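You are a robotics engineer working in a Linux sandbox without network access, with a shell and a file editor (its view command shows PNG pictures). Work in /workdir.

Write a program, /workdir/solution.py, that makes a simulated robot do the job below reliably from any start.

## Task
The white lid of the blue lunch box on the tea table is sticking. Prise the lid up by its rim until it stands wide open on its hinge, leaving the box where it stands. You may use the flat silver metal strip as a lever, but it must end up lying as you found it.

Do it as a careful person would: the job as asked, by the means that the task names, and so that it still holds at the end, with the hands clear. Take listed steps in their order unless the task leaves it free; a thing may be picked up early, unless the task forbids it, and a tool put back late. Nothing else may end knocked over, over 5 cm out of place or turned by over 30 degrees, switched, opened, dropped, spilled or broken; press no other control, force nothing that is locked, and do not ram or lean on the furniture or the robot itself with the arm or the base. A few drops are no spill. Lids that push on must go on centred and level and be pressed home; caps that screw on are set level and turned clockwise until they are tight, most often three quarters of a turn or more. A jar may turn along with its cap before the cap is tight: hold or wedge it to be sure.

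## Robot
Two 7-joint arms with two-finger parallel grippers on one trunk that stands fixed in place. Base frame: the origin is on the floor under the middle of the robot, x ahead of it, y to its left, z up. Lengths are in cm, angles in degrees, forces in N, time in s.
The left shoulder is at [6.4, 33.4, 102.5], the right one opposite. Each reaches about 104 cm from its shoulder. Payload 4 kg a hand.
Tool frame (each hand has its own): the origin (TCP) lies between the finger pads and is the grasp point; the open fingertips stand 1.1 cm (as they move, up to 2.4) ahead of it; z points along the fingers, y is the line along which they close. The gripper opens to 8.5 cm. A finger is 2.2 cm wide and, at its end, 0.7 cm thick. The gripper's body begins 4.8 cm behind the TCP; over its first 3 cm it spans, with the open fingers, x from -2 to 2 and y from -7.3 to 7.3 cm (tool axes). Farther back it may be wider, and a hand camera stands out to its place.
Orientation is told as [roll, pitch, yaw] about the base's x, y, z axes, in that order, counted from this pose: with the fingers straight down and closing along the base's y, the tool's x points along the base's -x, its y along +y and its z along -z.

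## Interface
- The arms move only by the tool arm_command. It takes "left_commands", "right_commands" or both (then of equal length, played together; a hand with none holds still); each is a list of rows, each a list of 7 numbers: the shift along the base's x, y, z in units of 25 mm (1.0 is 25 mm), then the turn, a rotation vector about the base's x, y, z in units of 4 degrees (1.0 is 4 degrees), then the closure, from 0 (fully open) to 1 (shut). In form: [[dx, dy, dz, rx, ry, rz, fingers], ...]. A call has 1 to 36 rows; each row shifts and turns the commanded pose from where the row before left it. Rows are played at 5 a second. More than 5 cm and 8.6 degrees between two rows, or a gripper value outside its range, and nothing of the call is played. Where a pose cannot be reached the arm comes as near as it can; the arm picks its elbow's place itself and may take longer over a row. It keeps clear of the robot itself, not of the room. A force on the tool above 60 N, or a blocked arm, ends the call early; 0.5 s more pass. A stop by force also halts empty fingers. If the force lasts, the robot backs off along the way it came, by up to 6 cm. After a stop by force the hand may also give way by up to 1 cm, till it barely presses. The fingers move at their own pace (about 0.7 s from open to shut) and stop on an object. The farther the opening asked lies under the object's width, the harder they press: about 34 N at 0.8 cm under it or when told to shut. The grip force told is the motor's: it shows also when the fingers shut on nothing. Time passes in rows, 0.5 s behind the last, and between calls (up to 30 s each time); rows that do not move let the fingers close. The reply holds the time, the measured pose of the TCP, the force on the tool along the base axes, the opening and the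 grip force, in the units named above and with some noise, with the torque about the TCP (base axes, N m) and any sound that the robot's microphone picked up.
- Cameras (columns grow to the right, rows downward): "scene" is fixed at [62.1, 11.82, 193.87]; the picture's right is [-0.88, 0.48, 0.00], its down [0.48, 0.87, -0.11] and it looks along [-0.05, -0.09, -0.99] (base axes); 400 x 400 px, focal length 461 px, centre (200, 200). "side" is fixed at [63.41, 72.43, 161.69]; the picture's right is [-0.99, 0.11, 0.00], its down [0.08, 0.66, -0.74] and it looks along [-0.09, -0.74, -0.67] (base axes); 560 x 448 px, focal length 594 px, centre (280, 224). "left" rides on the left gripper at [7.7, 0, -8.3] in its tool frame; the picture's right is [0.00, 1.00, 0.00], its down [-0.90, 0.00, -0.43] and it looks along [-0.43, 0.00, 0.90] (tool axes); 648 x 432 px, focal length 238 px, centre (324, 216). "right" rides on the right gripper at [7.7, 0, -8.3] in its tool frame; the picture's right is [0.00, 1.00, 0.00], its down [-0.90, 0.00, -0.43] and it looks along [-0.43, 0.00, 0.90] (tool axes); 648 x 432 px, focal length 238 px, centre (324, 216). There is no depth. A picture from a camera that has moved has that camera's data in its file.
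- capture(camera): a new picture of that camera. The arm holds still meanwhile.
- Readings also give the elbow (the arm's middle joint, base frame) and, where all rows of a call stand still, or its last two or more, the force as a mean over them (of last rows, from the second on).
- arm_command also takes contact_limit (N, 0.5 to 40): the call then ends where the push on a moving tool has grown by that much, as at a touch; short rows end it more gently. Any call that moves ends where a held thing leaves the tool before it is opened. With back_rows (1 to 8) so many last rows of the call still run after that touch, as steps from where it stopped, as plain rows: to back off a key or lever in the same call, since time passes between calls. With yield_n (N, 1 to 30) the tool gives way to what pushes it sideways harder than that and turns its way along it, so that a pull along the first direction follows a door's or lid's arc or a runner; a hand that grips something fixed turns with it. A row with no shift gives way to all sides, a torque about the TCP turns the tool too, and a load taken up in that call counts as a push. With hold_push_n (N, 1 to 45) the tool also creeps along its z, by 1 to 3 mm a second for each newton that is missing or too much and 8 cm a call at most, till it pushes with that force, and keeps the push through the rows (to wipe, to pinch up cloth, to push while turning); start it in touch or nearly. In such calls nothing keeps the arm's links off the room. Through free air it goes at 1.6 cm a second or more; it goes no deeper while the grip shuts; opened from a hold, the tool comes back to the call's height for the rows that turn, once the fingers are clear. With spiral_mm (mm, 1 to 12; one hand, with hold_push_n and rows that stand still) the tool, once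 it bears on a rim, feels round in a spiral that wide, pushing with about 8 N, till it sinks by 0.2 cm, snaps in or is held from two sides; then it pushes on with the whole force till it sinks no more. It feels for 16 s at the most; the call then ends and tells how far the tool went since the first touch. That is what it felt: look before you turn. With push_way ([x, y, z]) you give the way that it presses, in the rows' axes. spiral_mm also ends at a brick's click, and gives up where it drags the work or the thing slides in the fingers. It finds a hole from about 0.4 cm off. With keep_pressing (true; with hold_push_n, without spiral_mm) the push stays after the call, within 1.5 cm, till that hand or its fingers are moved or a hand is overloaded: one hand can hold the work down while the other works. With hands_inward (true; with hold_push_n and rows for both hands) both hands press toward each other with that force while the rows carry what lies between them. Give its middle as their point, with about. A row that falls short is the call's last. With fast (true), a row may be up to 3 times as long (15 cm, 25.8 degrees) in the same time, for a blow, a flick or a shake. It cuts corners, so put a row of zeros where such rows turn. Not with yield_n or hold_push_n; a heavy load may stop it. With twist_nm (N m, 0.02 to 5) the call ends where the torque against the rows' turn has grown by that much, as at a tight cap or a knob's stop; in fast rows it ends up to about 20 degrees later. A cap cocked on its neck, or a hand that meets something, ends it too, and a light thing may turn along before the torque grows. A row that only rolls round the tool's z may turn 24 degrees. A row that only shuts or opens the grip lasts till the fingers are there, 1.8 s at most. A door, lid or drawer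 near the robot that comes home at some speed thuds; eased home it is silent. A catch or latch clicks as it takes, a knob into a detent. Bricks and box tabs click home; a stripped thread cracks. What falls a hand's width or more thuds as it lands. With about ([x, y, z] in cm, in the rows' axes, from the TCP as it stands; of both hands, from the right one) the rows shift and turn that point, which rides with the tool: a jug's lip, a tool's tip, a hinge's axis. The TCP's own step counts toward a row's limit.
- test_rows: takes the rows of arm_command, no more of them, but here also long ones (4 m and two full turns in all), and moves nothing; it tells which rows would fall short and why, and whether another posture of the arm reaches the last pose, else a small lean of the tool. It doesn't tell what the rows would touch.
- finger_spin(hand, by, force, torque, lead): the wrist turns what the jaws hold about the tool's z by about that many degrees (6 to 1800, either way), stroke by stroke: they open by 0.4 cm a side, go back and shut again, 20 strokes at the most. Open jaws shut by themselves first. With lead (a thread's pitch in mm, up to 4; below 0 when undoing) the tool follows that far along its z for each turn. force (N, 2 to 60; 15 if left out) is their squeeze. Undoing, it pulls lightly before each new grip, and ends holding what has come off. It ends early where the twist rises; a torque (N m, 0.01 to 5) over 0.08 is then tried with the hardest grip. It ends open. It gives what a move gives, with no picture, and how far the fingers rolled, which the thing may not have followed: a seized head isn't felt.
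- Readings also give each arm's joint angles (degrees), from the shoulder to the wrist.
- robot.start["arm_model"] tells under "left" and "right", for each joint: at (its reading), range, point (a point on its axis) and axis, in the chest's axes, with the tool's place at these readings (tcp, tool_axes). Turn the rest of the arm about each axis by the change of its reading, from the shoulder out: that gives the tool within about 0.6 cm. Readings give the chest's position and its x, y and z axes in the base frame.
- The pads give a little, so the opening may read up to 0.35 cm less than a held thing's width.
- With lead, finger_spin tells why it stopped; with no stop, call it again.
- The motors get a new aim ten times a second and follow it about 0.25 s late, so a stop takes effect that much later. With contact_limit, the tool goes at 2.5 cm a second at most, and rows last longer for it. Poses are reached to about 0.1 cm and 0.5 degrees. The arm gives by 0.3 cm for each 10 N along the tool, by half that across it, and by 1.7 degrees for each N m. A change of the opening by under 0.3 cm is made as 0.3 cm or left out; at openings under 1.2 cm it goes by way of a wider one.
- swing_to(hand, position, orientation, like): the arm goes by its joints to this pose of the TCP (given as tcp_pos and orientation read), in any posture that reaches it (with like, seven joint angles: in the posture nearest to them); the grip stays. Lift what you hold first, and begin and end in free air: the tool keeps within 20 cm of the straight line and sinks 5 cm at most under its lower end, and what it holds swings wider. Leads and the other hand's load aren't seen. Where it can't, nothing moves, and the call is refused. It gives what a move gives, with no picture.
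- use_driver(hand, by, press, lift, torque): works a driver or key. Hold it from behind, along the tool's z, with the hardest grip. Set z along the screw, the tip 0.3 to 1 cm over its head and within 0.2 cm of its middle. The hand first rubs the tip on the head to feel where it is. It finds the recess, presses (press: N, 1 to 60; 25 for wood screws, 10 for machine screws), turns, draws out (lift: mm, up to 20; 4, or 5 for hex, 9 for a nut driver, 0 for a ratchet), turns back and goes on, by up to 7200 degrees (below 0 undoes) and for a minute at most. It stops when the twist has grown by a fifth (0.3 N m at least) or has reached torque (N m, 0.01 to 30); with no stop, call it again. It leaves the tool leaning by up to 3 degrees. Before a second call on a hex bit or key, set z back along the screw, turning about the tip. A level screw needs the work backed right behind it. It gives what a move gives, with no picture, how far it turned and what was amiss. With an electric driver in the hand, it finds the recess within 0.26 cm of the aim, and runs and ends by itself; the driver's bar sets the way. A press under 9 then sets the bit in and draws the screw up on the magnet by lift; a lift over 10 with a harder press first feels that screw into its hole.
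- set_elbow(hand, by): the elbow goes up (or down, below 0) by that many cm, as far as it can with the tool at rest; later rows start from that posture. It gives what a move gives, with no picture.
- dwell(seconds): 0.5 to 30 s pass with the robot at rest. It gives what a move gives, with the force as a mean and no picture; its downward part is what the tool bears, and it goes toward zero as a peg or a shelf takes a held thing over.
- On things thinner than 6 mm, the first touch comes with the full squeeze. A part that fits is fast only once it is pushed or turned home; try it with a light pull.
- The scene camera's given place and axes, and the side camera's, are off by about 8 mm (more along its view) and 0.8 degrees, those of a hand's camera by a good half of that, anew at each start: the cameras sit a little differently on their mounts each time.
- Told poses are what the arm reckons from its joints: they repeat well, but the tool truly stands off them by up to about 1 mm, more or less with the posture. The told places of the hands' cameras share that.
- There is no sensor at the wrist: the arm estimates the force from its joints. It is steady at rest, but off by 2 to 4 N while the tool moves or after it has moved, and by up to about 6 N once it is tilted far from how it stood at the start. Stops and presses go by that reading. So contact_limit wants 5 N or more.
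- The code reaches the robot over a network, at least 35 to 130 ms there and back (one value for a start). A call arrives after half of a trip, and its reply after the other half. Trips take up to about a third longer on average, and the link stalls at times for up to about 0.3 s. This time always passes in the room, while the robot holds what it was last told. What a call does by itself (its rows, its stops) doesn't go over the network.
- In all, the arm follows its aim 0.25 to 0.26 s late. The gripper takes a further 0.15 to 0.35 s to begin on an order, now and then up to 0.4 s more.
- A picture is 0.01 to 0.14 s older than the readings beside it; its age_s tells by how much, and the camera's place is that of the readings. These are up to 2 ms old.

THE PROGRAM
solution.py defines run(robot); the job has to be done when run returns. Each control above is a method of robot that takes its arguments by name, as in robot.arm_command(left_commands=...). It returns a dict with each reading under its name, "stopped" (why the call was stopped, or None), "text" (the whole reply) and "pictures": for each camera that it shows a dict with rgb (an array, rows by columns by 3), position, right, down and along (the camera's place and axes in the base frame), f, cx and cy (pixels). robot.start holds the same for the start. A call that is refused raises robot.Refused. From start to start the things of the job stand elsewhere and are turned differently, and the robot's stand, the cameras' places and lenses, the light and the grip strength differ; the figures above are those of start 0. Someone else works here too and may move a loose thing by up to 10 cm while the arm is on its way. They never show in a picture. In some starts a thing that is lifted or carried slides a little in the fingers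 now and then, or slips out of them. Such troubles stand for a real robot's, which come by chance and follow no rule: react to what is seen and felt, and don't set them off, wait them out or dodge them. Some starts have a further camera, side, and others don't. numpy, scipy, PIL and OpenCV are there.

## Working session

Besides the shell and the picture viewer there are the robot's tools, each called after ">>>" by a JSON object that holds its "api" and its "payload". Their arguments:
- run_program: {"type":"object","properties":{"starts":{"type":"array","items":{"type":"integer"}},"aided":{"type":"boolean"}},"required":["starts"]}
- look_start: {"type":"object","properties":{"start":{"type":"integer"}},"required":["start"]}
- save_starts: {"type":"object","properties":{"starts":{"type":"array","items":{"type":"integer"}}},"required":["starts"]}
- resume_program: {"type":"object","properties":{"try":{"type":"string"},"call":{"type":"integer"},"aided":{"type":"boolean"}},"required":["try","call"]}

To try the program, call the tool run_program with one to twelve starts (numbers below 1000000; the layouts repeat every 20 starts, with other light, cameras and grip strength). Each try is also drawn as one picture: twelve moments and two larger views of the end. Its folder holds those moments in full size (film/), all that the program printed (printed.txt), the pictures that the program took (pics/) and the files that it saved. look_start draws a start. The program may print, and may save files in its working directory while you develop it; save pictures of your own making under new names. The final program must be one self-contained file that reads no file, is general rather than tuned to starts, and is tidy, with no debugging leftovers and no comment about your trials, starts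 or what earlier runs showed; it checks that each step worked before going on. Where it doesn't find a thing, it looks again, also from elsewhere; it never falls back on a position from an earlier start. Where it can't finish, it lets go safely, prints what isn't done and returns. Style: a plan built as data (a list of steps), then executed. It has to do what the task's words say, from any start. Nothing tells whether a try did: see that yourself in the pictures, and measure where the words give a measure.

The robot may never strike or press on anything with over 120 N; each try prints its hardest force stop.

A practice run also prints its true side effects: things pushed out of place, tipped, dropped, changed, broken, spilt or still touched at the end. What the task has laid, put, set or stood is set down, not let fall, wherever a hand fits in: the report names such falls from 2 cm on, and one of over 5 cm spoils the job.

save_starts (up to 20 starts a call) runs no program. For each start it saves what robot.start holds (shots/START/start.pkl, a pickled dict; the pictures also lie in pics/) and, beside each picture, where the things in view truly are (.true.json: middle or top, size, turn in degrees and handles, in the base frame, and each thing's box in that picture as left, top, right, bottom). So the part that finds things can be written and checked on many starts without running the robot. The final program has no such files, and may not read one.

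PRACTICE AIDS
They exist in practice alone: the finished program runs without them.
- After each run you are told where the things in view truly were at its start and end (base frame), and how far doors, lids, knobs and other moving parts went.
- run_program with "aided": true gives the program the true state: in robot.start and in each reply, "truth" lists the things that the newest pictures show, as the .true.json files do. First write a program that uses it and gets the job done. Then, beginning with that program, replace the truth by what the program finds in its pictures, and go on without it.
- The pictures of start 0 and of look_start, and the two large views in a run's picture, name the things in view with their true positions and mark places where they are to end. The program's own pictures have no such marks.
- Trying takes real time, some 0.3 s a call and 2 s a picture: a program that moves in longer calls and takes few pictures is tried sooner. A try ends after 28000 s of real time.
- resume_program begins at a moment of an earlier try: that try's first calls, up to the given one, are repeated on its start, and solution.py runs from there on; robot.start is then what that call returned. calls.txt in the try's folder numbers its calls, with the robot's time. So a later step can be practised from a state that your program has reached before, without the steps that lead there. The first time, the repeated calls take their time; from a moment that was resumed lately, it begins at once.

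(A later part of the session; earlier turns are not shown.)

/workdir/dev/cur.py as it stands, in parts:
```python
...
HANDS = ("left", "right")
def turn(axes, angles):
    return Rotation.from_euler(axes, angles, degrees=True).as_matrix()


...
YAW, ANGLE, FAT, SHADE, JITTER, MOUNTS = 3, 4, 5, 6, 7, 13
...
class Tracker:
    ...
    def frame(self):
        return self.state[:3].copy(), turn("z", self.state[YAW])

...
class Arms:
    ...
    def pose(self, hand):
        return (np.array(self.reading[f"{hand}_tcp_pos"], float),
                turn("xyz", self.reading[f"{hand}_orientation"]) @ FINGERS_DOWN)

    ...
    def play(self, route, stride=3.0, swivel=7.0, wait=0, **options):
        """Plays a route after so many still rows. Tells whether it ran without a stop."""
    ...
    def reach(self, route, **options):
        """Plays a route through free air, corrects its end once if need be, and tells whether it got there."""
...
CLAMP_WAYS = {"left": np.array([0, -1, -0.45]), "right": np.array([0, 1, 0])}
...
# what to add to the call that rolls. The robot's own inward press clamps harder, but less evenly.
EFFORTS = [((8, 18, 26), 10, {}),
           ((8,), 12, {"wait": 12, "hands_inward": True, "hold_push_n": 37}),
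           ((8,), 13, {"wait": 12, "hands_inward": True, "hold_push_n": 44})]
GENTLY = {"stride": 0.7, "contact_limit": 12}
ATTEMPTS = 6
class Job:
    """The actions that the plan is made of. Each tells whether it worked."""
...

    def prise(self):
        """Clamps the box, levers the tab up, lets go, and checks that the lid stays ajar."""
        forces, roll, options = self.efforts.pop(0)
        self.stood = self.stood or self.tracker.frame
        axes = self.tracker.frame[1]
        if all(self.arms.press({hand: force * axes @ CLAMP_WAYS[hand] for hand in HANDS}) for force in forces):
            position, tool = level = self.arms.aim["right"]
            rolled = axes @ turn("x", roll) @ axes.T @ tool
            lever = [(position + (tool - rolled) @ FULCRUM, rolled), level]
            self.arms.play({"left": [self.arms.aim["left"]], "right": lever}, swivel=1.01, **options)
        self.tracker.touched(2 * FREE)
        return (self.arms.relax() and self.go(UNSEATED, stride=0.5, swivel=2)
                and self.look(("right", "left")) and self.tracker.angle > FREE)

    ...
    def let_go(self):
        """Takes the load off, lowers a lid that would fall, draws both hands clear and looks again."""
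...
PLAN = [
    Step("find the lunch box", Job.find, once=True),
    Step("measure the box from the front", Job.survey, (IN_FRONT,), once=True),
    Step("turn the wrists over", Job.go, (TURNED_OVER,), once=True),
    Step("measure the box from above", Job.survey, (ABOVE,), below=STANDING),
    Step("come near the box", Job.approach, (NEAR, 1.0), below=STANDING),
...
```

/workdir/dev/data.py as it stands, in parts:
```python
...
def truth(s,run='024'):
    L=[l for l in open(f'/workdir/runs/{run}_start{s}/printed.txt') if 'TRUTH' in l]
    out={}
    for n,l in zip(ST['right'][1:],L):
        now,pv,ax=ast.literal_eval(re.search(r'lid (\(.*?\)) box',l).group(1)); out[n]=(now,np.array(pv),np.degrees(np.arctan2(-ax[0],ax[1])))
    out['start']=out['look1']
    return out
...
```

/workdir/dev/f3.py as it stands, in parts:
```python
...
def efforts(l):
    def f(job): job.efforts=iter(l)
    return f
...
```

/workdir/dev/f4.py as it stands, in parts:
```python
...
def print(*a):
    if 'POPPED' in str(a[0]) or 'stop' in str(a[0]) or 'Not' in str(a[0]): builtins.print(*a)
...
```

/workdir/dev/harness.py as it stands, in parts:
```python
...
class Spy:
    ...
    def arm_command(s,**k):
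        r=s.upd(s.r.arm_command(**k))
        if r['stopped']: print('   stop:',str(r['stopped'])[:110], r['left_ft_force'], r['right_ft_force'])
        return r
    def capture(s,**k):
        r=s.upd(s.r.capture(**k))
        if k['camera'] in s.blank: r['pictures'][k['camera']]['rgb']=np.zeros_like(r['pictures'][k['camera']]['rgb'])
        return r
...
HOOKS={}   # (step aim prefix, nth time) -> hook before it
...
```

>>> {"api": "run_program", "payload": {"starts": [247,12,245], "aided": true}}

```text
start 247: the program ran to its end; ended at 50 s after 30 calls; force stops 0; side effects: lunch box is still touched; lunch box lid is still touched; picture: runs/037_start247/film.png
truly, at the start (base frame, cm): lunch box lid middle [68.8, -4.0, 93.2], turned to -0.0 degrees (shut 0.0, open 120.0); short track offcut middle [51.2, -3.6, 88.6], turned 113.0 degrees; microwave door middle [62.6, -46.4, 102.1], turned to 0.0 degrees (shut 0.0, open 100.0); mug middle [81.8, -40.0, 119.7], turned 0.0 degrees
truly, at the end (base frame, cm): lunch box lid middle [69.7, -5.7, 93.5], turned to -0.0 degrees (shut 0.0, open 120.0); short track offcut middle [51.2, -3.6, 88.6], turned 113.0 degrees; lunch box middle [69.9, -5.8, 90.7], turned -95.0 degrees; kettle middle [70.8, 38.7, 99.4], turned -90.0 degrees; vacuum flask middle [95.7, -19.3, 100.6], turned 0.0 degrees; microwave door middle [62.6, -46.4, 102.1], turned to 0.0 degrees (shut 0.0, open 100.0); microwave cord middle [96.8, -28.7, 89.3]; flask cup middle [95.7, -19.3, 111.2], turned 0.0 degrees; kettle lid middle [70.9, 41.5, 109.5], turned to -0.0 degrees (shut 0.0, open 82.0); microwave plug middle [102.0, -21.0, 94.5], turned -90.0 degrees; mug middle [81.8, -40.0, 119.7], turned 0.0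 degrees
truly, parts that move: lunch box lid turns from 0 (shut) to 120 (open) degrees: -0 at the start, -0 to -0 on the way, -0 at the end; microwave door turns from 0 (shut) to 100 (open) degrees: 0 at the start, 0 to 0 on the way, 0 at the end; kettle lid turns from 0 (shut) to 82 (open) degrees: -0 at the start, -0 to -0 on the way, -0 at the end; kettle switch turns from 0 (shut) to 14 (open) degrees: 0 at the start, 0 to 0 on the way, 0 at the end; microwave turntable turns from 0 (shut) to 90 (open) degrees: 0 at the start, 0 to 0 on the way, 0 at the end
   18 R [ -2. -22.  -1.] [-135.6, 44.4, 105.6] tau [-12.4  -2.7   7.8   9.4  -0.4  -6.9  -0.5] L [ 1. 19.  7.] tau [-0.9  1.7 -3.2 -0.1] [62.12, -9.8, 91.68] None
   26 R [ -2. -30.  -2.] [-136.1, 42.1, 105.2] tau [-17.1  -3.7  10.8  13.2  -0.6  -9.6  -0.6] L [ 2. 28. 10.] tau [-1.6  2.5 -5.2 -0.1] [62.05, -9.73, 91.69] None
   in33 R [ -5. -31.  -0.] [-133.9, 41.3, 102.1] tau [-17.2  -3.2  10.9  14.   -0.2  -9.8  -0.7] L [ 2. 29.  3.] tau [ 1.5  3.5 -4.6 -0.1] [62.51, -10.51, 91.64] stopped in row 25 (right hand): the arm was b
   in38 R [-11. -34.   1.] [-132.6, 35.1, 98.0] tau [-18.   -3.   11.5  17.4   0.3 -10.9  -0.8] L [ 6. 33.  5.] tau [ 0.7  3.8 -6.1 -0.2] [62.81, -10.88, 91.97] stopped in row 25 (left hand): the arm was bl

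start 12: the program ran to its end; ended at 48 s after 30 calls; force stops 0; side effects: lunch box is still touched; picture: runs/037_start12/film.png
truly, at the start (base frame, cm): lunch box lid middle [73.8, 1.0, 93.2], turned to -0.0 degrees (shut 0.0, open 120.0); short track offcut middle [99.0, 32.4, 88.6], turned -55.0 degrees; microwave door middle [67.6, -41.4, 102.1], turned to 0.0 degrees (shut 0.0, open 100.0)
truly, at the end (base frame, cm): lunch box lid middle [75.2, 0.6, 93.2], turned to -0.0 degrees (shut 0.0, open 120.0); short track offcut middle [99.0, 32.4, 88.6], turned -55.0 degrees; lunch box middle [75.3, 0.6, 90.4], turned -93.0 degrees; kettle switch middle [66.1, 41.3, 91.8], turned to 0.0 degrees (shut 0.0, open 14.0); kettle middle [75.8, 43.7, 99.4], turned -90.0 degrees; vacuum flask middle [100.7, -14.3, 100.6], turned 0.0 degrees; kettle base middle [75.8, 46.8, 89.1], turned -90.0 degrees; microwave door middle [67.6, -41.4, 102.1], turned to 0.0 degrees (shut 0.0, open 100.0); microwave cord middle [101.8, -23.7, 89.3]; kettle lid middle [75.9, 46.5, 109.5], turned to -0.0 degrees (shut 0.0, open 82.0); flask cup middle [100.7, -14.3, 111.2], turned 0.0 degrees; kettle base cord middle [96.5, 46.8, 88.6]; mug middle [86.8, -35.0, 119.7], turned 0.0 degrees
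truly, parts that move: lunch box lid turns from 0 (shut) to 120 (open) degrees: -0 at the start, -0 to -0 on the way, -0 at the end; microwave door turns from 0 (shut) to 100 (open) degrees: 0 at the start, 0 to 0 on the way, 0 at the end; kettle switch turns from 0 (shut) to 14 (open) degrees: 0 at the start, 0 to 0 on the way, 0 at the end; kettle lid turns from 0 (shut) to 82 (open) degrees: -0 at the start, -0 to -0 on the way, -0 at the end; microwave turntable turns from 0 (shut) to 90 (open) degrees: 0 at the start, 0 to 0 on the way, 0 at the end
   18 R [ -2. -19.  -2.] [17.7, -20.8, -39.1] tau [-11.9   2.9   9.    8.2  -1.6   5.3  -0.5] L [ 1. 21.  7.] tau [-1.   2.3 -4.1 -0.1] [67.53, -4.69, 91.56] None
   26 R [ -3. -26.  -0.] [16.4, -19.1, -39.0] tau [-15.9   2.7  12.5  10.3  -2.1   6.6  -0.5] L [ 3. 30. 10.] tau [-1.9  3.  -6.2 -0.1] [67.52, -4.64, 91.53] None
   in33 R [ -4. -27.   5.] [17.6, -18.1, -40.0] tau [-16.7  -0.1  14.2   9.   -2.2   6.2  -0.4] L [ 4. 32.  4.] tau [ 0.3  4.4 -6.8 -0.2] [68.29, -4.79, 91.49] stopped in row 25 (left hand): the arm was bl
   in38 R [ -7. -32.   8.] [14.6, -11.5, -39.8] tau [-18.7  -1.3  16.5  10.6  -1.9   7.   -0.4] L [ 6. 36.  4.] tau [ 0.8  5.  -7.7 -0.2] [68.43, -4.67, 91.47] stopped in row 25 (left hand): the arm was bl

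start 245: the program ran to its end; ended at 49 s after 30 calls; force stops 0; side effects: lunch box is still touched; lunch box lid is still touched; picture: runs/037_start245/film.png
truly, at the start (base frame, cm): lunch box lid middle [78.8, -4.0, 93.2], turned to -0.0 degrees (shut 0.0, open 120.0); short track offcut middle [103.2, 21.8, 88.6], turned 94.0 degrees
truly, at the end (base frame, cm): lunch box lid middle [80.3, -4.0, 93.2], turned to 0.0 degrees (shut 0.0, open 120.0); short track offcut middle [103.2, 21.8, 88.6], turned 94.0 degrees; lunch box middle [80.5, -4.0, 90.4], turned -91.0 degrees; kettle switch middle [71.1, 36.3, 91.8], turned to 0.0 degrees (shut 0.0, open 14.0); kettle middle [80.8, 38.7, 99.4], turned -90.0 degrees; vacuum flask middle [105.7, -19.3, 100.6], turned 0.0 degrees; kettle base middle [80.8, 41.8, 89.1], turned -90.0 degrees; microwave cord middle [106.8, -28.7, 89.3]; kettle lid middle [80.9, 41.5, 109.5], turned to -0.0 degrees (shut 0.0, open 82.0); microwave door middle [72.6, -46.4, 102.1], turned to 0.0 degrees (shut 0.0, open 100.0); flask cup middle [105.7, -19.3, 111.2], turned 0.0 degrees; microwave plug middle [112.0, -21.0, 94.5], turned -90.0 degrees; kettle base cord middle [101.5, 41.8, 88.6]; mug middle [91.8, -40.0, 119.7], turned 0.0 degrees
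truly, parts that move: lunch box lid turns from 0 (shut) to 120 (open) degrees: -0 at the start, -0 to 0.1 on the way, 0 at the end; microwave door turns from 0 (shut) to 100 (open) degrees: 0 at the start, 0 to 0 on the way, 0 at the end; kettle switch turns from 0 (shut) to 14 (open) degrees: 0 at the start, 0 to 0 on the way, 0 at the end; kettle lid turns from 0 (shut) to 82 (open) degrees: -0 at the start, -0 to -0 on the way, -0 at the end; microwave turntable turns from 0 (shut) to 90 (open) degrees: 0 at the start, 0 to 0 on the way, 0 at the end
   18 R [ -1. -19.  -2.] [-35.1, -25.1, 43.1] tau [-13.    1.4  11.1   2.   -2.7  -2.8  -0.4] L [ 4. 20.  8.] tau [-2.   2.4 -4.1 -0.1] [72.3, -9.85, 91.8] None
   26 R [ -1. -28.  -2.] [-36.5, -25.5, 43.3] tau [-18.9   2.2  16.1   3.   -4.   -4.2  -0.6] L [ 2. 29. 11.] tau [-1.5  3.8 -4.9 -0.1] [72.3, -9.81, 91.75] None
   in33 R [ -3. -31.  -2.] [-35.9, -24.5, 42.7] tau [-20.7   2.3  17.5   4.   -4.3  -4.3  -0.7] L [ 3. 30.  4.] tau [ 1.3  5.1 -4.6 -0.1] [73.21, -9.89, 91.7] stopped in row 25 (left hand): the arm was bl
   in38 R [ -4. -35.  -2.] [-40.7, -24.3, 43.6] tau [-23.6   2.7  19.8   5.5  -4.8  -5.2  -0.8] L [ 2. 34.  8.] tau [ 1.4  5.7 -4.9 -0.2] [73.84, -9.6, 91.6] stopped in row 25 (left hand): the arm was bl
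```

```bash
cd /workdir; python3 - <<'EOF'
s=open('dev/cur.py').read()
def rep(a,b):
    global s
    assert s.count(a)==1,a
    s=s.replace(a,b)
a=s.index("EFFORTS = ["); b=s.index("GENTLY = ")
s=s[:a]+'''EFFORTS = [((8, 16, 22, 26), 10, {}),
           ((8, 16, 22, 26), 13, {}),
           ((8,), 11, {"wait": 11, "hands_inward": True, "hold_push_n": 36})]
'''+s[b:]
a=s.index("    def prise(self):"); b=s.index("            position, tool = level")
s=s[:a]+'''    def clamp(self, forces):
        """Builds the clamp up by stages, and settles for one less if an arm cannot hold it."""
        axes = self.tracker.frame[1]
        stages = ({hand: force * axes @ CLAMP_WAYS[hand] for hand in HANDS} for force in forces)
        return all(map(self.arms.press, stages)) or (len(forces) > 1 and self.clamp(forces[:-1]))

    def prise(self):
        """Clamps the box, levers the tab up, lets go, and checks that the lid stays ajar."""
        forces, roll, options = self.efforts.pop(0)
        self.stood = self.stood or self.tracker.frame
        axes = self.tracker.frame[1]
        if self.clamp(forces):
'''+s[b:]
open('dev/cur.py','w').write(s)
EOF
cat > dev/f7.py <<'EOF'
def setup(spy,layout):
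    def skip(k):
        def f(job): job.efforts=job.efforts[k:]; print('   >> effort',k)
        return f
    def hard(job):
        global DEEPEST_AIM
        DEEPEST_AIM=4.5; job.efforts[0]=((8,16,24,36),10,{}); print('   >> overclamp')
    def none(job): job.efforts=[(f,0.1,o) for f,r,o in job.efforts]; print('   >> no roll at all')
    HOOKS['prise',1]={7:skip(1),8:skip(1),12:hard,1:hard,0:skip(2),3:none}[layout]
EOF
cat dev/cur.py dev/harness.py dev/f7.py > solution.py; python3 -m py_compile solution.py
```

```text
(no output)
```

>>> {"api": "run_program", "payload": {"starts": [247,8,12,301,300,303], "aided": true}}

```text
start 247: the program ran to its end; ended at 57 s after 36 calls; force stops 0; side effects: none; picture: runs/038_start247/film.png
truly, at the start (base frame, cm): lunch box lid middle [68.8, -4.0, 93.2], turned to -0.0 degrees (shut 0.0, open 120.0); short track offcut middle [51.2, -3.6, 88.6], turned 113.0 degrees; microwave door middle [62.6, -46.4, 102.1], turned to 0.0 degrees (shut 0.0, open 100.0); mug middle [81.8, -40.0, 119.7], turned 0.0 degrees
truly, at the end (base frame, cm): lunch box lid middle [79.1, -4.8, 98.4], turned to 120.0 degrees (shut 0.0, open 120.0); short track offcut middle [51.2, -3.6, 88.6], turned 113.0 degrees; kettle switch middle [61.1, 36.3, 91.8], turned to 0.0 degrees (shut 0.0, open 14.0); kettle lid middle [70.9, 41.5, 109.5], turned to -0.0 degrees (shut 0.0, open 82.0); lunch box middle [69.1, -4.7, 90.4], turned -90.0 degrees; kettle middle [70.8, 38.7, 99.4], turned -90.0 degrees; kettle base middle [70.8, 41.8, 89.1], turned -90.0 degrees; microwave door middle [62.6, -46.4, 102.1], turned to 0.0 degrees (shut 0.0, open 100.0)
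truly, parts that move: lunch box lid turns from 0 (shut) to 120 (open) degrees: -0 at the start, -0 to 120 on the way, 120 at the end; microwave door turns from 0 (shut) to 100 (open) degrees: 0 at the start, 0 to 0 on the way, 0 at the end; kettle lid turns from 0 (shut) to 82 (open) degrees: -0 at the start, -0 to -0 on the way, -0 at the end; kettle switch turns from 0 (shut) to 14 (open) degrees: 0 at the start, 0 to 0 on the way, 0 at the end; microwave turntable turns from 0 (shut) to 90 (open) degrees: 0 at the start, 0 to 0 on the way, 0 at the end
   >> effort 1
The lid stands at about 119 degrees; the box moved 0.8 cm and turned 0 degrees.

start 8: the program ran to its end; ended at 57 s after 36 calls; force stops 0; side effects: none; picture: runs/038_start8/film.png
truly, at the start (base frame, cm): lunch box lid middle [68.8, 6.0, 93.2], turned to -0.0 degrees (shut 0.0, open 120.0); short track offcut middle [87.2, 9.5, 88.6], turned -86.0 degrees; microwave door middle [62.6, -36.4, 102.1], turned to 0.0 degrees (shut 0.0, open 100.0)
truly, at the end (base frame, cm): lunch box lid middle [79.0, 5.8, 98.4], turned to 120.0 degrees (shut 0.0, open 120.0); short track offcut middle [87.2, 9.5, 88.6], turned -86.0 degrees; kettle switch middle [61.1, 46.3, 91.8], turned to 0.0 degrees (shut 0.0, open 14.0); kettle lid middle [70.9, 51.5, 109.5], turned to -0.0 degrees (shut 0.0, open 82.0); lunch box middle [69.0, 5.8, 90.4], turned -90.0 degrees; kettle middle [70.8, 48.7, 99.4], turned -90.0 degrees; kettle base middle [70.8, 51.8, 89.1], turned -90.0 degrees; microwave door middle [62.6, -36.4, 102.1], turned to 0.0 degrees (shut 0.0, open 100.0)
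truly, parts that move: lunch box lid turns from 0 (shut) to 120 (open) degrees: -0 at the start, -0 to 120 on the way, 120 at the end; microwave door turns from 0 (shut) to 100 (open) degrees: 0 at the start, 0 to 0 on the way, 0 at the end; kettle lid turns from 0 (shut) to 82 (open) degrees: -0 at the start, -0 to -0 on the way, -0 at the end; kettle switch turns from 0 (shut) to 14 (open) degrees: 0 at the start, 0 to 0 on the way, 0 at the end; microwave turntable turns from 0 (shut) to 90 (open) degrees: 0 at the start, 0 to 0 on the way, 0 at the end
   >> effort 1
The lid stands at about 120 degrees; the box moved 0.4 cm and turned 0 degrees.

start 12: the program ran to its end; ended at 58 s after 39 calls; force stops 0; side effects: none; picture: runs/038_start12/film.png
truly, at the start (base frame, cm): lunch box lid middle [73.8, 1.0, 93.2], turned to -0.0 degrees (shut 0.0, open 120.0); short track offcut middle [99.0, 32.4, 88.6], turned -55.0 degrees; microwave door middle [67.6, -41.4, 102.1], turned to 0.0 degrees (shut 0.0, open 100.0)
truly, at the end (base frame, cm): lunch box lid middle [83.9, 0.4, 98.4], turned to 120.0 degrees (shut 0.0, open 120.0); short track offcut middle [99.0, 32.4, 88.6], turned -55.0 degrees; kettle switch middle [66.1, 41.3, 91.8], turned to 0.0 degrees (shut 0.0, open 14.0); kettle lid middle [75.9, 46.5, 109.5], turned to -0.0 degrees (shut 0.0, open 82.0); kettle middle [75.8, 43.7, 99.4], turned -90.0 degrees; lunch box middle [73.9, 0.8, 90.4], turned -93.0 degrees; kettle base middle [75.8, 46.8, 89.1], turned -90.0 degrees; microwave door middle [67.6, -41.4, 102.1], turned to 0.0 degrees (shut 0.0, open 100.0)
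truly, parts that move: lunch box lid turns from 0 (shut) to 120 (open) degrees: -0 at the start, -0 to 120 on the way, 120 at the end; microwave door turns from 0 (shut) to 100 (open) degrees: 0 at the start, 0 to 0 on the way, 0 at the end; kettle switch turns from 0 (shut) to 14 (open) degrees: 0 at the start, 0 to 0 on the way, 0 at the end; kettle lid turns from 0 (shut) to 82 (open) degrees: -0 at the start, -0 to -0 on the way, -0 at the end; microwave turntable turns from 0 (shut) to 90 (open) degrees: 0 at the start, 0 to 0 on the way, 0 at the end
   >> overclamp
   stop: stopped in row 6 (left hand): the arm was blocked (hand on something outside); the commanded pose is now the m [1.5, 2.1, -1.7] [-0.9, -0.1, -0.2]
The lid stands at about 124 degrees; the box moved 0.2 cm and turned 3 degrees.

start 301: the program ran to its end; ended at 59 s after 39 calls; force stops 0; side effects: none; picture: runs/038_start301/film.png
truly, at the start (base frame, cm): lunch box lid middle [78.8, 1.0, 93.2], turned to -0.0 degrees (shut 0.0, open 120.0); short track offcut middle [68.8, 22.9, 88.6], turned 62.0 degrees
truly, at the end (base frame, cm): lunch box lid middle [89.0, 1.0, 98.4], turned to 120.0 degrees (shut 0.0, open 120.0); short track offcut middle [68.8, 22.9, 88.6], turned 62.0 degrees; kettle switch middle [71.1, 41.3, 91.8], turned to 0.0 degrees (shut 0.0, open 14.0); kettle lid middle [80.9, 46.5, 109.5], turned to -0.0 degrees (shut 0.0, open 82.0); kettle middle [80.8, 43.7, 99.4], turned -90.0 degrees; lunch box middle [79.1, 1.1, 90.4], turned -91.0 degrees; kettle base middle [80.8, 46.8, 89.1], turned -90.0 degrees; microwave door middle [72.6, -41.4, 102.1], turned to 0.0 degrees (shut 0.0, open 100.0)
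truly, parts that move: lunch box lid turns from 0 (shut) to 120 (open) degrees: -0 at the start, -0 to 120 on the way, 120 at the end; microwave door turns from 0 (shut) to 100 (open) degrees: 0 at the start, 0 to 0 on the way, 0 at the end; kettle switch turns from 0 (shut) to 14 (open) degrees: 0 at the start, 0 to 0 on the way, 0 at the end; kettle lid turns from 0 (shut) to 82 (open) degrees: -0 at the start, -0 to -0 on the way, -0 at the end; microwave turntable turns from 0 (shut) to 90 (open) degrees: 0 at the start, 0 to 0 on the way, 0 at the end
   >> overclamp
   stop: stopped in row 6 (left hand): the arm was blocked (hand on something outside); the commanded pose is now the m [0.1, 2.9, 0.7] [0.4, -2.5, 0.2]
The lid stands at about 124 degrees; the box moved 0.2 cm and turned 1 degrees.

start 300: the program ran to its end; ended at 69 s after 47 calls; force stops 0; side effects: none; picture: runs/038_start300/film.png
truly, at the start (base frame, cm): lunch box lid middle [68.8, 6.0, 93.2], turned to -0.0 degrees (shut 0.0, open 120.0); short track offcut middle [84.9, 15.3, 88.6], turned 84.0 degrees; microwave door middle [62.6, -36.4, 102.1], turned to 0.0 degrees (shut 0.0, open 100.0); kettle switch middle [61.1, 46.3, 91.8], turned to 0.0 degrees (shut 0.0, open 14.0); kettle lid middle [70.9, 51.5, 109.5], turned to -0.0 degrees (shut 0.0, open 82.0); lunch box middle [69.0, 6.0, 90.4], turned -90.0 degrees
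truly, at the end (base frame, cm): lunch box lid middle [78.8, 6.2, 98.4], turned to 120.0 degrees (shut 0.0, open 120.0); short track offcut middle [84.9, 15.3, 88.6], turned 84.0 degrees; kettle switch middle [61.1, 46.3, 91.8], turned to 0.0 degrees (shut 0.0, open 14.0); kettle lid middle [70.9, 51.5, 109.5], turned to -0.0 degrees (shut 0.0, open 82.0); kettle middle [70.8, 48.7, 99.4], turned -90.0 degrees; lunch box middle [68.8, 6.5, 90.4], turned -92.0 degrees; kettle base middle [70.8, 51.8, 89.1], turned -90.0 degrees; microwave door middle [62.6, -36.4, 102.1], turned to 0.0 degrees (shut 0.0, open 100.0)
truly, parts that move: lunch box lid turns from 0 (shut) to 120 (open) degrees: -0 at the start, -0 to 120 on the way, 120 at the end; microwave door turns from 0 (shut) to 100 (open) degrees: 0 at the start, 0 to 0 on the way, 0 at the end; kettle switch turns from 0 (shut) to 14 (open) degrees: 0 at the start, 0 to 0 on the way, 0 at the end; kettle lid turns from 0 (shut) to 82 (open) degrees: -0 at the start, -0 to -0 on the way, -0 at the end; microwave turntable turns from 0 (shut) to 90 (open) degrees: 0 at the start, 0 to 0 on the way, 0 at the end
   >> effort 2
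   prise the lid free     False err [ 0.6 -0.7 -0.1] yaw -0.0/-2.3 lid 2.6/2.6 doubt 0.50 t=37.7
Could not prise the lid free; letting go.
   let_go                 None  err [ 0.2 -0.  -0.1] yaw -2.2/-2.3 lid 2.7/2.6 doubt 0.07 t=42.4
The lid stands at about 119 degrees; the box moved 0.7 cm and turned 2 degrees.

start 303: the program ran to its end; ended at 95 s after 83 calls; force stops 0; side effects: none; picture: runs/038_start303/film.png
truly, at the start (base frame, cm): lunch box lid middle [73.8, -4.0, 93.2], turned to -0.0 degrees (shut 0.0, open 120.0); short track offcut middle [75.1, 14.8, 88.6], turned -162.0 degrees
truly, at the end (base frame, cm): lunch box lid middle [73.7, -3.9, 93.2], turned to -0.0 degrees (shut 0.0, open 120.0); short track offcut middle [75.1, 14.8, 88.6], turned -162.0 degrees; lunch box middle [73.8, -3.9, 90.4], turned -91.0 degrees; kettle switch middle [66.1, 36.3, 91.8], turned to 0.0 degrees (shut 0.0, open 14.0); kettle middle [75.8, 38.7, 99.4], turned -90.0 degrees; kettle lid middle [75.9, 41.5, 109.5], turned to -0.0 degrees (shut 0.0, open 82.0); kettle base middle [75.8, 41.8, 89.1], turned -90.0 degrees; microwave door middle [67.6, -46.4, 102.1], turned to 0.0 degrees (shut 0.0, open 100.0); mug middle [86.8, -40.0, 119.7], turned 0.0 degrees; flask cup middle [100.7, -19.3, 111.2], turned 0.0 degrees; vacuum flask middle [100.7, -19.3, 100.6], turned 0.0 degrees
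truly, parts that move: lunch box lid turns from 0 (shut) to 120 (open) degrees: -0 at the start, -0 to -0 on the way, -0 at the end; kettle switch turns from 0 (shut) to 14 (open) degrees: 0 at the start, 0 to 0 on the way, 0 at the end; kettle lid turns from 0 (shut) to 82 (open) degrees: -0 at the start, -0 to -0 on the way, -0 at the end; microwave door turns from 0 (shut) to 100 (open) degrees: 0 at the start, 0 to 0 on the way, 0 at the end; microwave turntable turns from 0 (shut) to 90 (open) degrees: 0 at the start, 0 to 0 on the way, 0 at the end
   >> no roll at all
   prise the lid free     False err [-0.1  0.   0.2] yaw 0.4/-0.0 lid -0.0/-0.0 doubt 0.08 t=32.5
Could not prise the lid free; letting go.
   let_go                 None  err [-0.2  0.   0.2] yaw 0.4/-0.0 lid -0.0/-0.0 doubt 0.06 t=37.7
   prise the lid free     False err [-0.2  0.1  0.2] yaw -0.4/-0.6 lid -0.1/-0.0 doubt 0.07 t=62.9
Could not prise the lid free; letting go.
   let_go                 None  err [-0.2  0.   0.2] yaw -0.4/-0.6 lid -0.1/-0.0 doubt 0.06 t=68.1
   stop: stopped in row 15 (left hand): the arm was blocked (hand on something outside); the commanded pose is now the  [-1.3, 2.0, -1.5] [1.8, 0.5, -2.3]
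   prise the lid free     False err [-0.1  0.   0.2] yaw -0.7/-1.1 lid -0.1/-0.0 doubt 0.07 t=89.8
Could not prise the lid free; letting go.
   let_go                 None  err [-0.2 -0.   0.2] yaw -0.7/-1.1 lid -0.1/-0.0 doubt 0.06 t=95.0
Not done: could not prise the lid free, nor go on from there.
```

```bash
cd /workdir; python3 - <<'EOF'
s=open('dev/cur.py').read()
a="        forces, roll, options = self.efforts.pop(0)\n"
assert s.count(a)==1
s=s.replace(a,"        if not self.efforts:\n            return False\n"+a)
open('dev/cur.py','w').write(s)
EOF
cat > dev/f8.py <<'EOF'
MOVES={1:(0,5,0),2:(0,4,15),4:(0,0,-15),0:(-4,3,-10),5:(3,0,12),15:(0,2,25)}
def setup(spy,layout):
    dx,dy,dyaw=MOVES[layout]
    job=Job(spy); s0=spy.start
    for st in PLAN[:7]: assert _attempt(job,st.action,*st.arguments),st.aim
    job.clamp((8,14)); a=job.arms; o,ax=job.tracker.frame; c=o+ax@[6.25,0,0]
    route={h:[(c+turn('z',dyaw*f)@(a.aim[h][0]-c)+np.array([dx,dy,0])*f,turn('z',dyaw*f)@a.aim[h][1]) for f in (.25,.5,.75,1)] for h in HANDS}
    a.play(route,stride=.5,swivel=1.5); job.tracker.state[YAW]+=dyaw; job.let_go()
    a.reach({h:[(a.pose(h)[0]+[-10,0,8],a.pose(h)[1])] for h in HANDS})
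    for h in HANDS: r=spy.swing_to(hand=h,position=s0[h+'_tcp_pos'],orientation=s0[h+'_orientation'],like=s0[h+'_joint angles'])
    r=dict(spy.arm_command(left_commands=[[0]*7]*5)); r['arm_model']=s0['arm_model']
    r['pictures']={k:spy.capture(camera=k)['pictures'][k] for k in s0['pictures']}
    spy.start=r; lid=spy.truth['lunch box lid']
    print('   >> box now',lid['centre'],round(np.degrees(np.arctan2(-lid['axis'][0],lid['axis'][1]))),'t',r['t'])
EOF
cat dev/cur.py dev/harness.py dev/f8.py > solution.py; python3 -m py_compile solution.py
```

```text
(no output)
```

>>> {"api": "run_program", "payload": {"starts": [321,322,324,320,325,335], "aided": true}}

```text
start 321: the program ran to its end; ended at 103 s after 70 calls; force stops 0; side effects: lunch box was pushed out of place; picture: runs/039_start321/film.png
truly, at the start (base frame, cm): lunch box lid middle [78.8, 1.0, 93.2], turned to -0.0 degrees (shut 0.0, open 120.0); short track offcut middle [68.8, 22.9, 88.6], turned 62.0 degrees
truly, at the end (base frame, cm): lunch box lid middle [88.6, 6.1, 98.4], turned to 120.0 degrees (shut 0.0, open 120.0); short track offcut middle [68.8, 22.9, 88.6], turned 62.0 degrees; kettle switch middle [71.1, 41.3, 91.8], turned to 0.0 degrees (shut 0.0, open 14.0); kettle lid middle [80.9, 46.5, 109.5], turned to -0.0 degrees (shut 0.0, open 82.0); kettle middle [80.8, 43.7, 99.4], turned -90.0 degrees; lunch box middle [78.7, 6.1, 90.4], turned -90.0 degrees; kettle base middle [80.8, 46.8, 89.1], turned -90.0 degrees
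truly, parts that move: lunch box lid turns from 0 (shut) to 120 (open) degrees: -0 at the start, -0 to 120 on the way, 120 at the end; kettle switch turns from 0 (shut) to 14 (open) degrees: 0 at the start, 0 to 0 on the way, 0 at the end; microwave door turns from 0 (shut) to 100 (open) degrees: 0 at the start, 0 to 0 on the way, 0 at the end; kettle lid turns from 0 (shut) to 82 (open) degrees: -0 at the start, -0 to -0 on the way, -0 at the end; microwave turntable turns from 0 (shut) to 90 (open) degrees: 0 at the start, 0 to 0 on the way, 0 at the end
   >> box now [78.5, 6.1, 93.2] 0 t 49.4
The lid stands at about 125 degrees; the box moved 0.2 cm and turned 0 degrees.

start 322: the program ran to its end; ended at 118 s after 70 calls; force stops 0; side effects: none; picture: runs/039_start322/film.png
truly, at the start (base frame, cm): lunch box lid middle [73.8, 1.0, 93.2], turned to -0.0 degrees (shut 0.0, open 120.0); short track offcut middle [94.7, 32.0, 88.6], turned 104.0 degrees; microwave door middle [67.6, -41.4, 102.1], turned to 0.0 degrees (shut 0.0, open 100.0)
truly, at the end (base frame, cm): lunch box lid middle [83.6, 6.5, 98.4], turned to 120.0 degrees (shut 0.0, open 120.0); short track offcut middle [94.7, 32.0, 88.6], turned 104.0 degrees; kettle switch middle [66.1, 41.3, 91.8], turned to 0.0 degrees (shut 0.0, open 14.0); lunch box middle [73.9, 4.6, 90.4], turned -79.0 degrees; kettle lid middle [75.9, 46.5, 109.5], turned to -0.0 degrees (shut 0.0, open 82.0); kettle middle [75.8, 43.7, 99.4], turned -90.0 degrees; microwave door middle [67.6, -41.4, 102.1], turned to 0.0 degrees (shut 0.0, open 100.0); kettle base middle [75.8, 46.8, 89.1], turned -90.0 degrees; mug middle [86.8, -35.0, 119.7], turned 0.0 degrees
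truly, parts that move: lunch box lid turns from 0 (shut) to 120 (open) degrees: -0 at the start, -0 to 120 on the way, 120 at the end; microwave door turns from 0 (shut) to 100 (open) degrees: 0 at the start, 0 to 0 on the way, 0 at the end; kettle switch turns from 0 (shut) to 14 (open) degrees: 0 at the start, 0 to 0 on the way, 0 at the end; kettle lid turns from 0 (shut) to 82 (open) degrees: -0 at the start, -0 to -0 on the way, -0 at the end; microwave turntable turns from 0 (shut) to 90 (open) degrees: 0 at the start, 0 to 0 on the way, 0 at the end; store window handle turns from 0 (shut) to 90 (open) degrees: 0 at the start, 0 to 0 on the way, 0 at the end
   >> box now [73.6, 4.5, 93.2] 12 t 60.9
The lid stands at about 126 degrees; the box moved 0.2 cm and turned 1 degrees.

start 324: the program ran to its end; ended at 105 s after 70 calls; force stops 0; side effects: none; picture: runs/039_start324/film.png
truly, at the start (base frame, cm): lunch box lid middle [73.8, 1.0, 93.2], turned to -0.0 degrees (shut 0.0, open 120.0); short track offcut middle [88.4, 26.5, 88.6], turned 4.0 degrees
truly, at the end (base frame, cm): lunch box lid middle [83.3, -0.9, 98.4], turned to 120.0 degrees (shut 0.0, open 120.0); short track offcut middle [88.4, 26.5, 88.6], turned 4.0 degrees; kettle switch middle [66.1, 41.3, 91.8], turned to 0.0 degrees (shut 0.0, open 14.0); kettle lid middle [75.9, 46.5, 109.5], turned to -0.0 degrees (shut 0.0, open 82.0); kettle middle [75.8, 43.7, 99.4], turned -90.0 degrees; lunch box middle [73.6, 1.3, 90.4], turned -102.0 degrees; kettle base middle [75.8, 46.8, 89.1], turned -90.0 degrees
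truly, parts that move: lunch box lid turns from 0 (shut) to 120 (open) degrees: -0 at the start, -0 to 120 on the way, 120 at the end; microwave door turns from 0 (shut) to 100 (open) degrees: 0 at the start, 0 to 0 on the way, 0 at the end; kettle switch turns from 0 (shut) to 14 (open) degrees: 0 at the start, 0 to 0 on the way, 0 at the end; kettle lid turns from 0 (shut) to 82 (open) degrees: -0 at the start, -0 to -0 on the way, -0 at the end; microwave turntable turns from 0 (shut) to 90 (open) degrees: 0 at the start, 0 to 0 on the way, 0 at the end; store window handle turns from 0 (shut) to 90 (open) degrees: 0 at the start, 0 to 0 on the way, 0 at the end
   >> box now [73.4, 1.2, 93.2] -13 t 50.9
The lid stands at about 120 degrees; the box moved 0.2 cm and turned 1 degrees.

start 320: the program ran to its end; ended at 112 s after 70 calls; force stops 0; side effects: lunch box was pushed out of place; picture: runs/039_start320/film.png
truly, at the start (base frame, cm): lunch box lid middle [68.8, 6.0, 93.2], turned to -0.0 degrees (shut 0.0, open 120.0); short track offcut middle [84.9, 15.3, 88.6], turned 84.0 degrees; microwave door middle [62.6, -36.4, 102.1], turned to 0.0 degrees (shut 0.0, open 100.0); kettle switch middle [61.1, 46.3, 91.8], turned to 0.0 degrees (shut 0.0, open 14.0); kettle lid middle [70.9, 51.5, 109.5], turned to -0.0 degrees (shut 0.0, open 82.0); lunch box middle [69.0, 6.0, 90.4], turned -90.0 degrees
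truly, at the end (base frame, cm): lunch box lid middle [74.3, 7.2, 98.4], turned to 120.0 degrees (shut 0.0, open 120.0); short track offcut middle [84.9, 15.3, 88.6], turned 84.0 degrees; kettle switch middle [61.1, 46.3, 91.8], turned to 0.0 degrees (shut 0.0, open 14.0); kettle lid middle [70.9, 51.5, 109.5], turned to -0.0 degrees (shut 0.0, open 82.0); kettle middle [70.8, 48.7, 99.4], turned -90.0 degrees; lunch box middle [64.6, 9.1, 90.4], turned -101.0 degrees; kettle base middle [70.8, 51.8, 89.1], turned -90.0 degrees
truly, parts that move: lunch box lid turns from 0 (shut) to 120 (open) degrees: -0 at the start, -0 to 120 on the way, 120 at the end; microwave door turns from 0 (shut) to 100 (open) degrees: 0 at the start, 0 to 0 on the way, 0 at the end; kettle switch turns from 0 (shut) to 14 (open) degrees: 0 at the start, 0 to 0 on the way, 0 at the end; kettle lid turns from 0 (shut) to 82 (open) degrees: -0 at the start, -0 to -0 on the way, -0 at the end; microwave turntable turns from 0 (shut) to 90 (open) degrees: 0 at the start, 0 to 0 on the way, 0 at the end
   >> box now [64.5, 9.5, 93.2] -9 t 57.3
The lid stands at about 119 degrees; the box moved 0.3 cm and turned 2 degrees.

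start 325: the program ran to its end; ended at 107 s after 70 calls; force stops 0; side effects: none; picture: runs/039_start325/film.png
truly, at the start (base frame, cm): lunch box lid middle [78.8, -4.0, 93.2], turned to -0.0 degrees (shut 0.0, open 120.0); short track offcut middle [103.2, 21.8, 88.6], turned 94.0 degrees
truly, at the end (base frame, cm): lunch box lid middle [91.7, -2.1, 98.4], turned to 120.0 degrees (shut 0.0, open 120.0); short track offcut middle [103.2, 21.8, 88.6], turned 94.0 degrees; kettle switch middle [71.1, 36.3, 91.8], turned to 0.0 degrees (shut 0.0, open 14.0); lunch box middle [81.9, -4.1, 90.4], turned -78.0 degrees; microwave door middle [72.6, -46.4, 102.1], turned to 0.0 degrees (shut 0.0, open 100.0); kettle lid middle [80.9, 41.5, 109.5], turned to -0.0 degrees (shut 0.0, open 82.0); kettle middle [80.8, 38.7, 99.4], turned -90.0 degrees; mug middle [91.8, -40.0, 119.7], turned 0.0 degrees; kettle base middle [80.8, 41.8, 89.1], turned -90.0 degrees
truly, parts that move: lunch box lid turns from 0 (shut) to 120 (open) degrees: -0 at the start, -0 to 120 on the way, 120 at the end; kettle switch turns from 0 (shut) to 14 (open) degrees: 0 at the start, 0 to 0 on the way, 0 at the end; kettle lid turns from 0 (shut) to 82 (open) degrees: -0 at the start, -0 to -0 on the way, -0 at the end; microwave door turns from 0 (shut) to 100 (open) degrees: 0 at the start, 0 to 0 on the way, 0 at the end; microwave turntable turns from 0 (shut) to 90 (open) degrees: 0 at the start, 0 to 0 on the way, 0 at the end
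   >> box now [81.6, -4.6, 93.2] 10 t 50.9
The lid stands at about 123 degrees; the box moved 0.3 cm and turned 2 degrees.

start 335: the program ran to its end; ended at 117 s after 70 calls; force stops 0; side effects: none; picture: runs/039_start335/film.png
truly, at the start (base frame, cm): lunch box lid middle [68.8, 1.0, 93.2], turned to -0.0 degrees (shut 0.0, open 120.0); short track offcut middle [92.4, 31.5, 88.6], turned 8.0 degrees; microwave door middle [62.6, -41.4, 102.1], turned to 0.0 degrees (shut 0.0, open 100.0)
truly, at the end (base frame, cm): lunch box lid middle [78.0, 6.9, 98.4], turned to 120.0 degrees (shut 0.0, open 120.0); short track offcut middle [92.4, 31.5, 88.6], turned 8.0 degrees; microwave door middle [62.6, -41.4, 102.1], turned to 0.0 degrees (shut 0.0, open 100.0); lunch box middle [69.0, 2.7, 90.4], turned -65.0 degrees; mug middle [81.8, -35.0, 119.7], turned 0.0 degrees; kettle switch middle [61.1, 41.3, 91.8], turned to 0.0 degrees (shut 0.0, open 14.0); kettle lid middle [70.9, 46.5, 109.5], turned to -0.0 degrees (shut 0.0, open 82.0); kettle middle [70.8, 43.7, 99.4], turned -90.0 degrees
truly, parts that move: lunch box lid turns from 0 (shut) to 120 (open) degrees: -0 at the start, -0 to 120 on the way, 120 at the end; microwave door turns from 0 (shut) to 100 (open) degrees: 0 at the start, 0 to 0 on the way, 0 at the end; kettle switch turns from 0 (shut) to 14 (open) degrees: 0 at the start, 0 to 0 on the way, 0 at the end; kettle lid turns from 0 (shut) to 82 (open) degrees: -0 at the start, -0 to -0 on the way, -0 at the end; microwave turntable turns from 0 (shut) to 90 (open) degrees: 0 at the start, 0 to 0 on the way, 0 at the end; store window handle turns from 0 (shut) to 90 (open) degrees: 0 at the start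, 0 to 0 on the way, 0 at the end
   >> box now [68.8, 2.2, 93.2] 23 t 61.1
The lid stands at about 119 degrees; the box moved 0.6 cm and turned 2 degrees.
```

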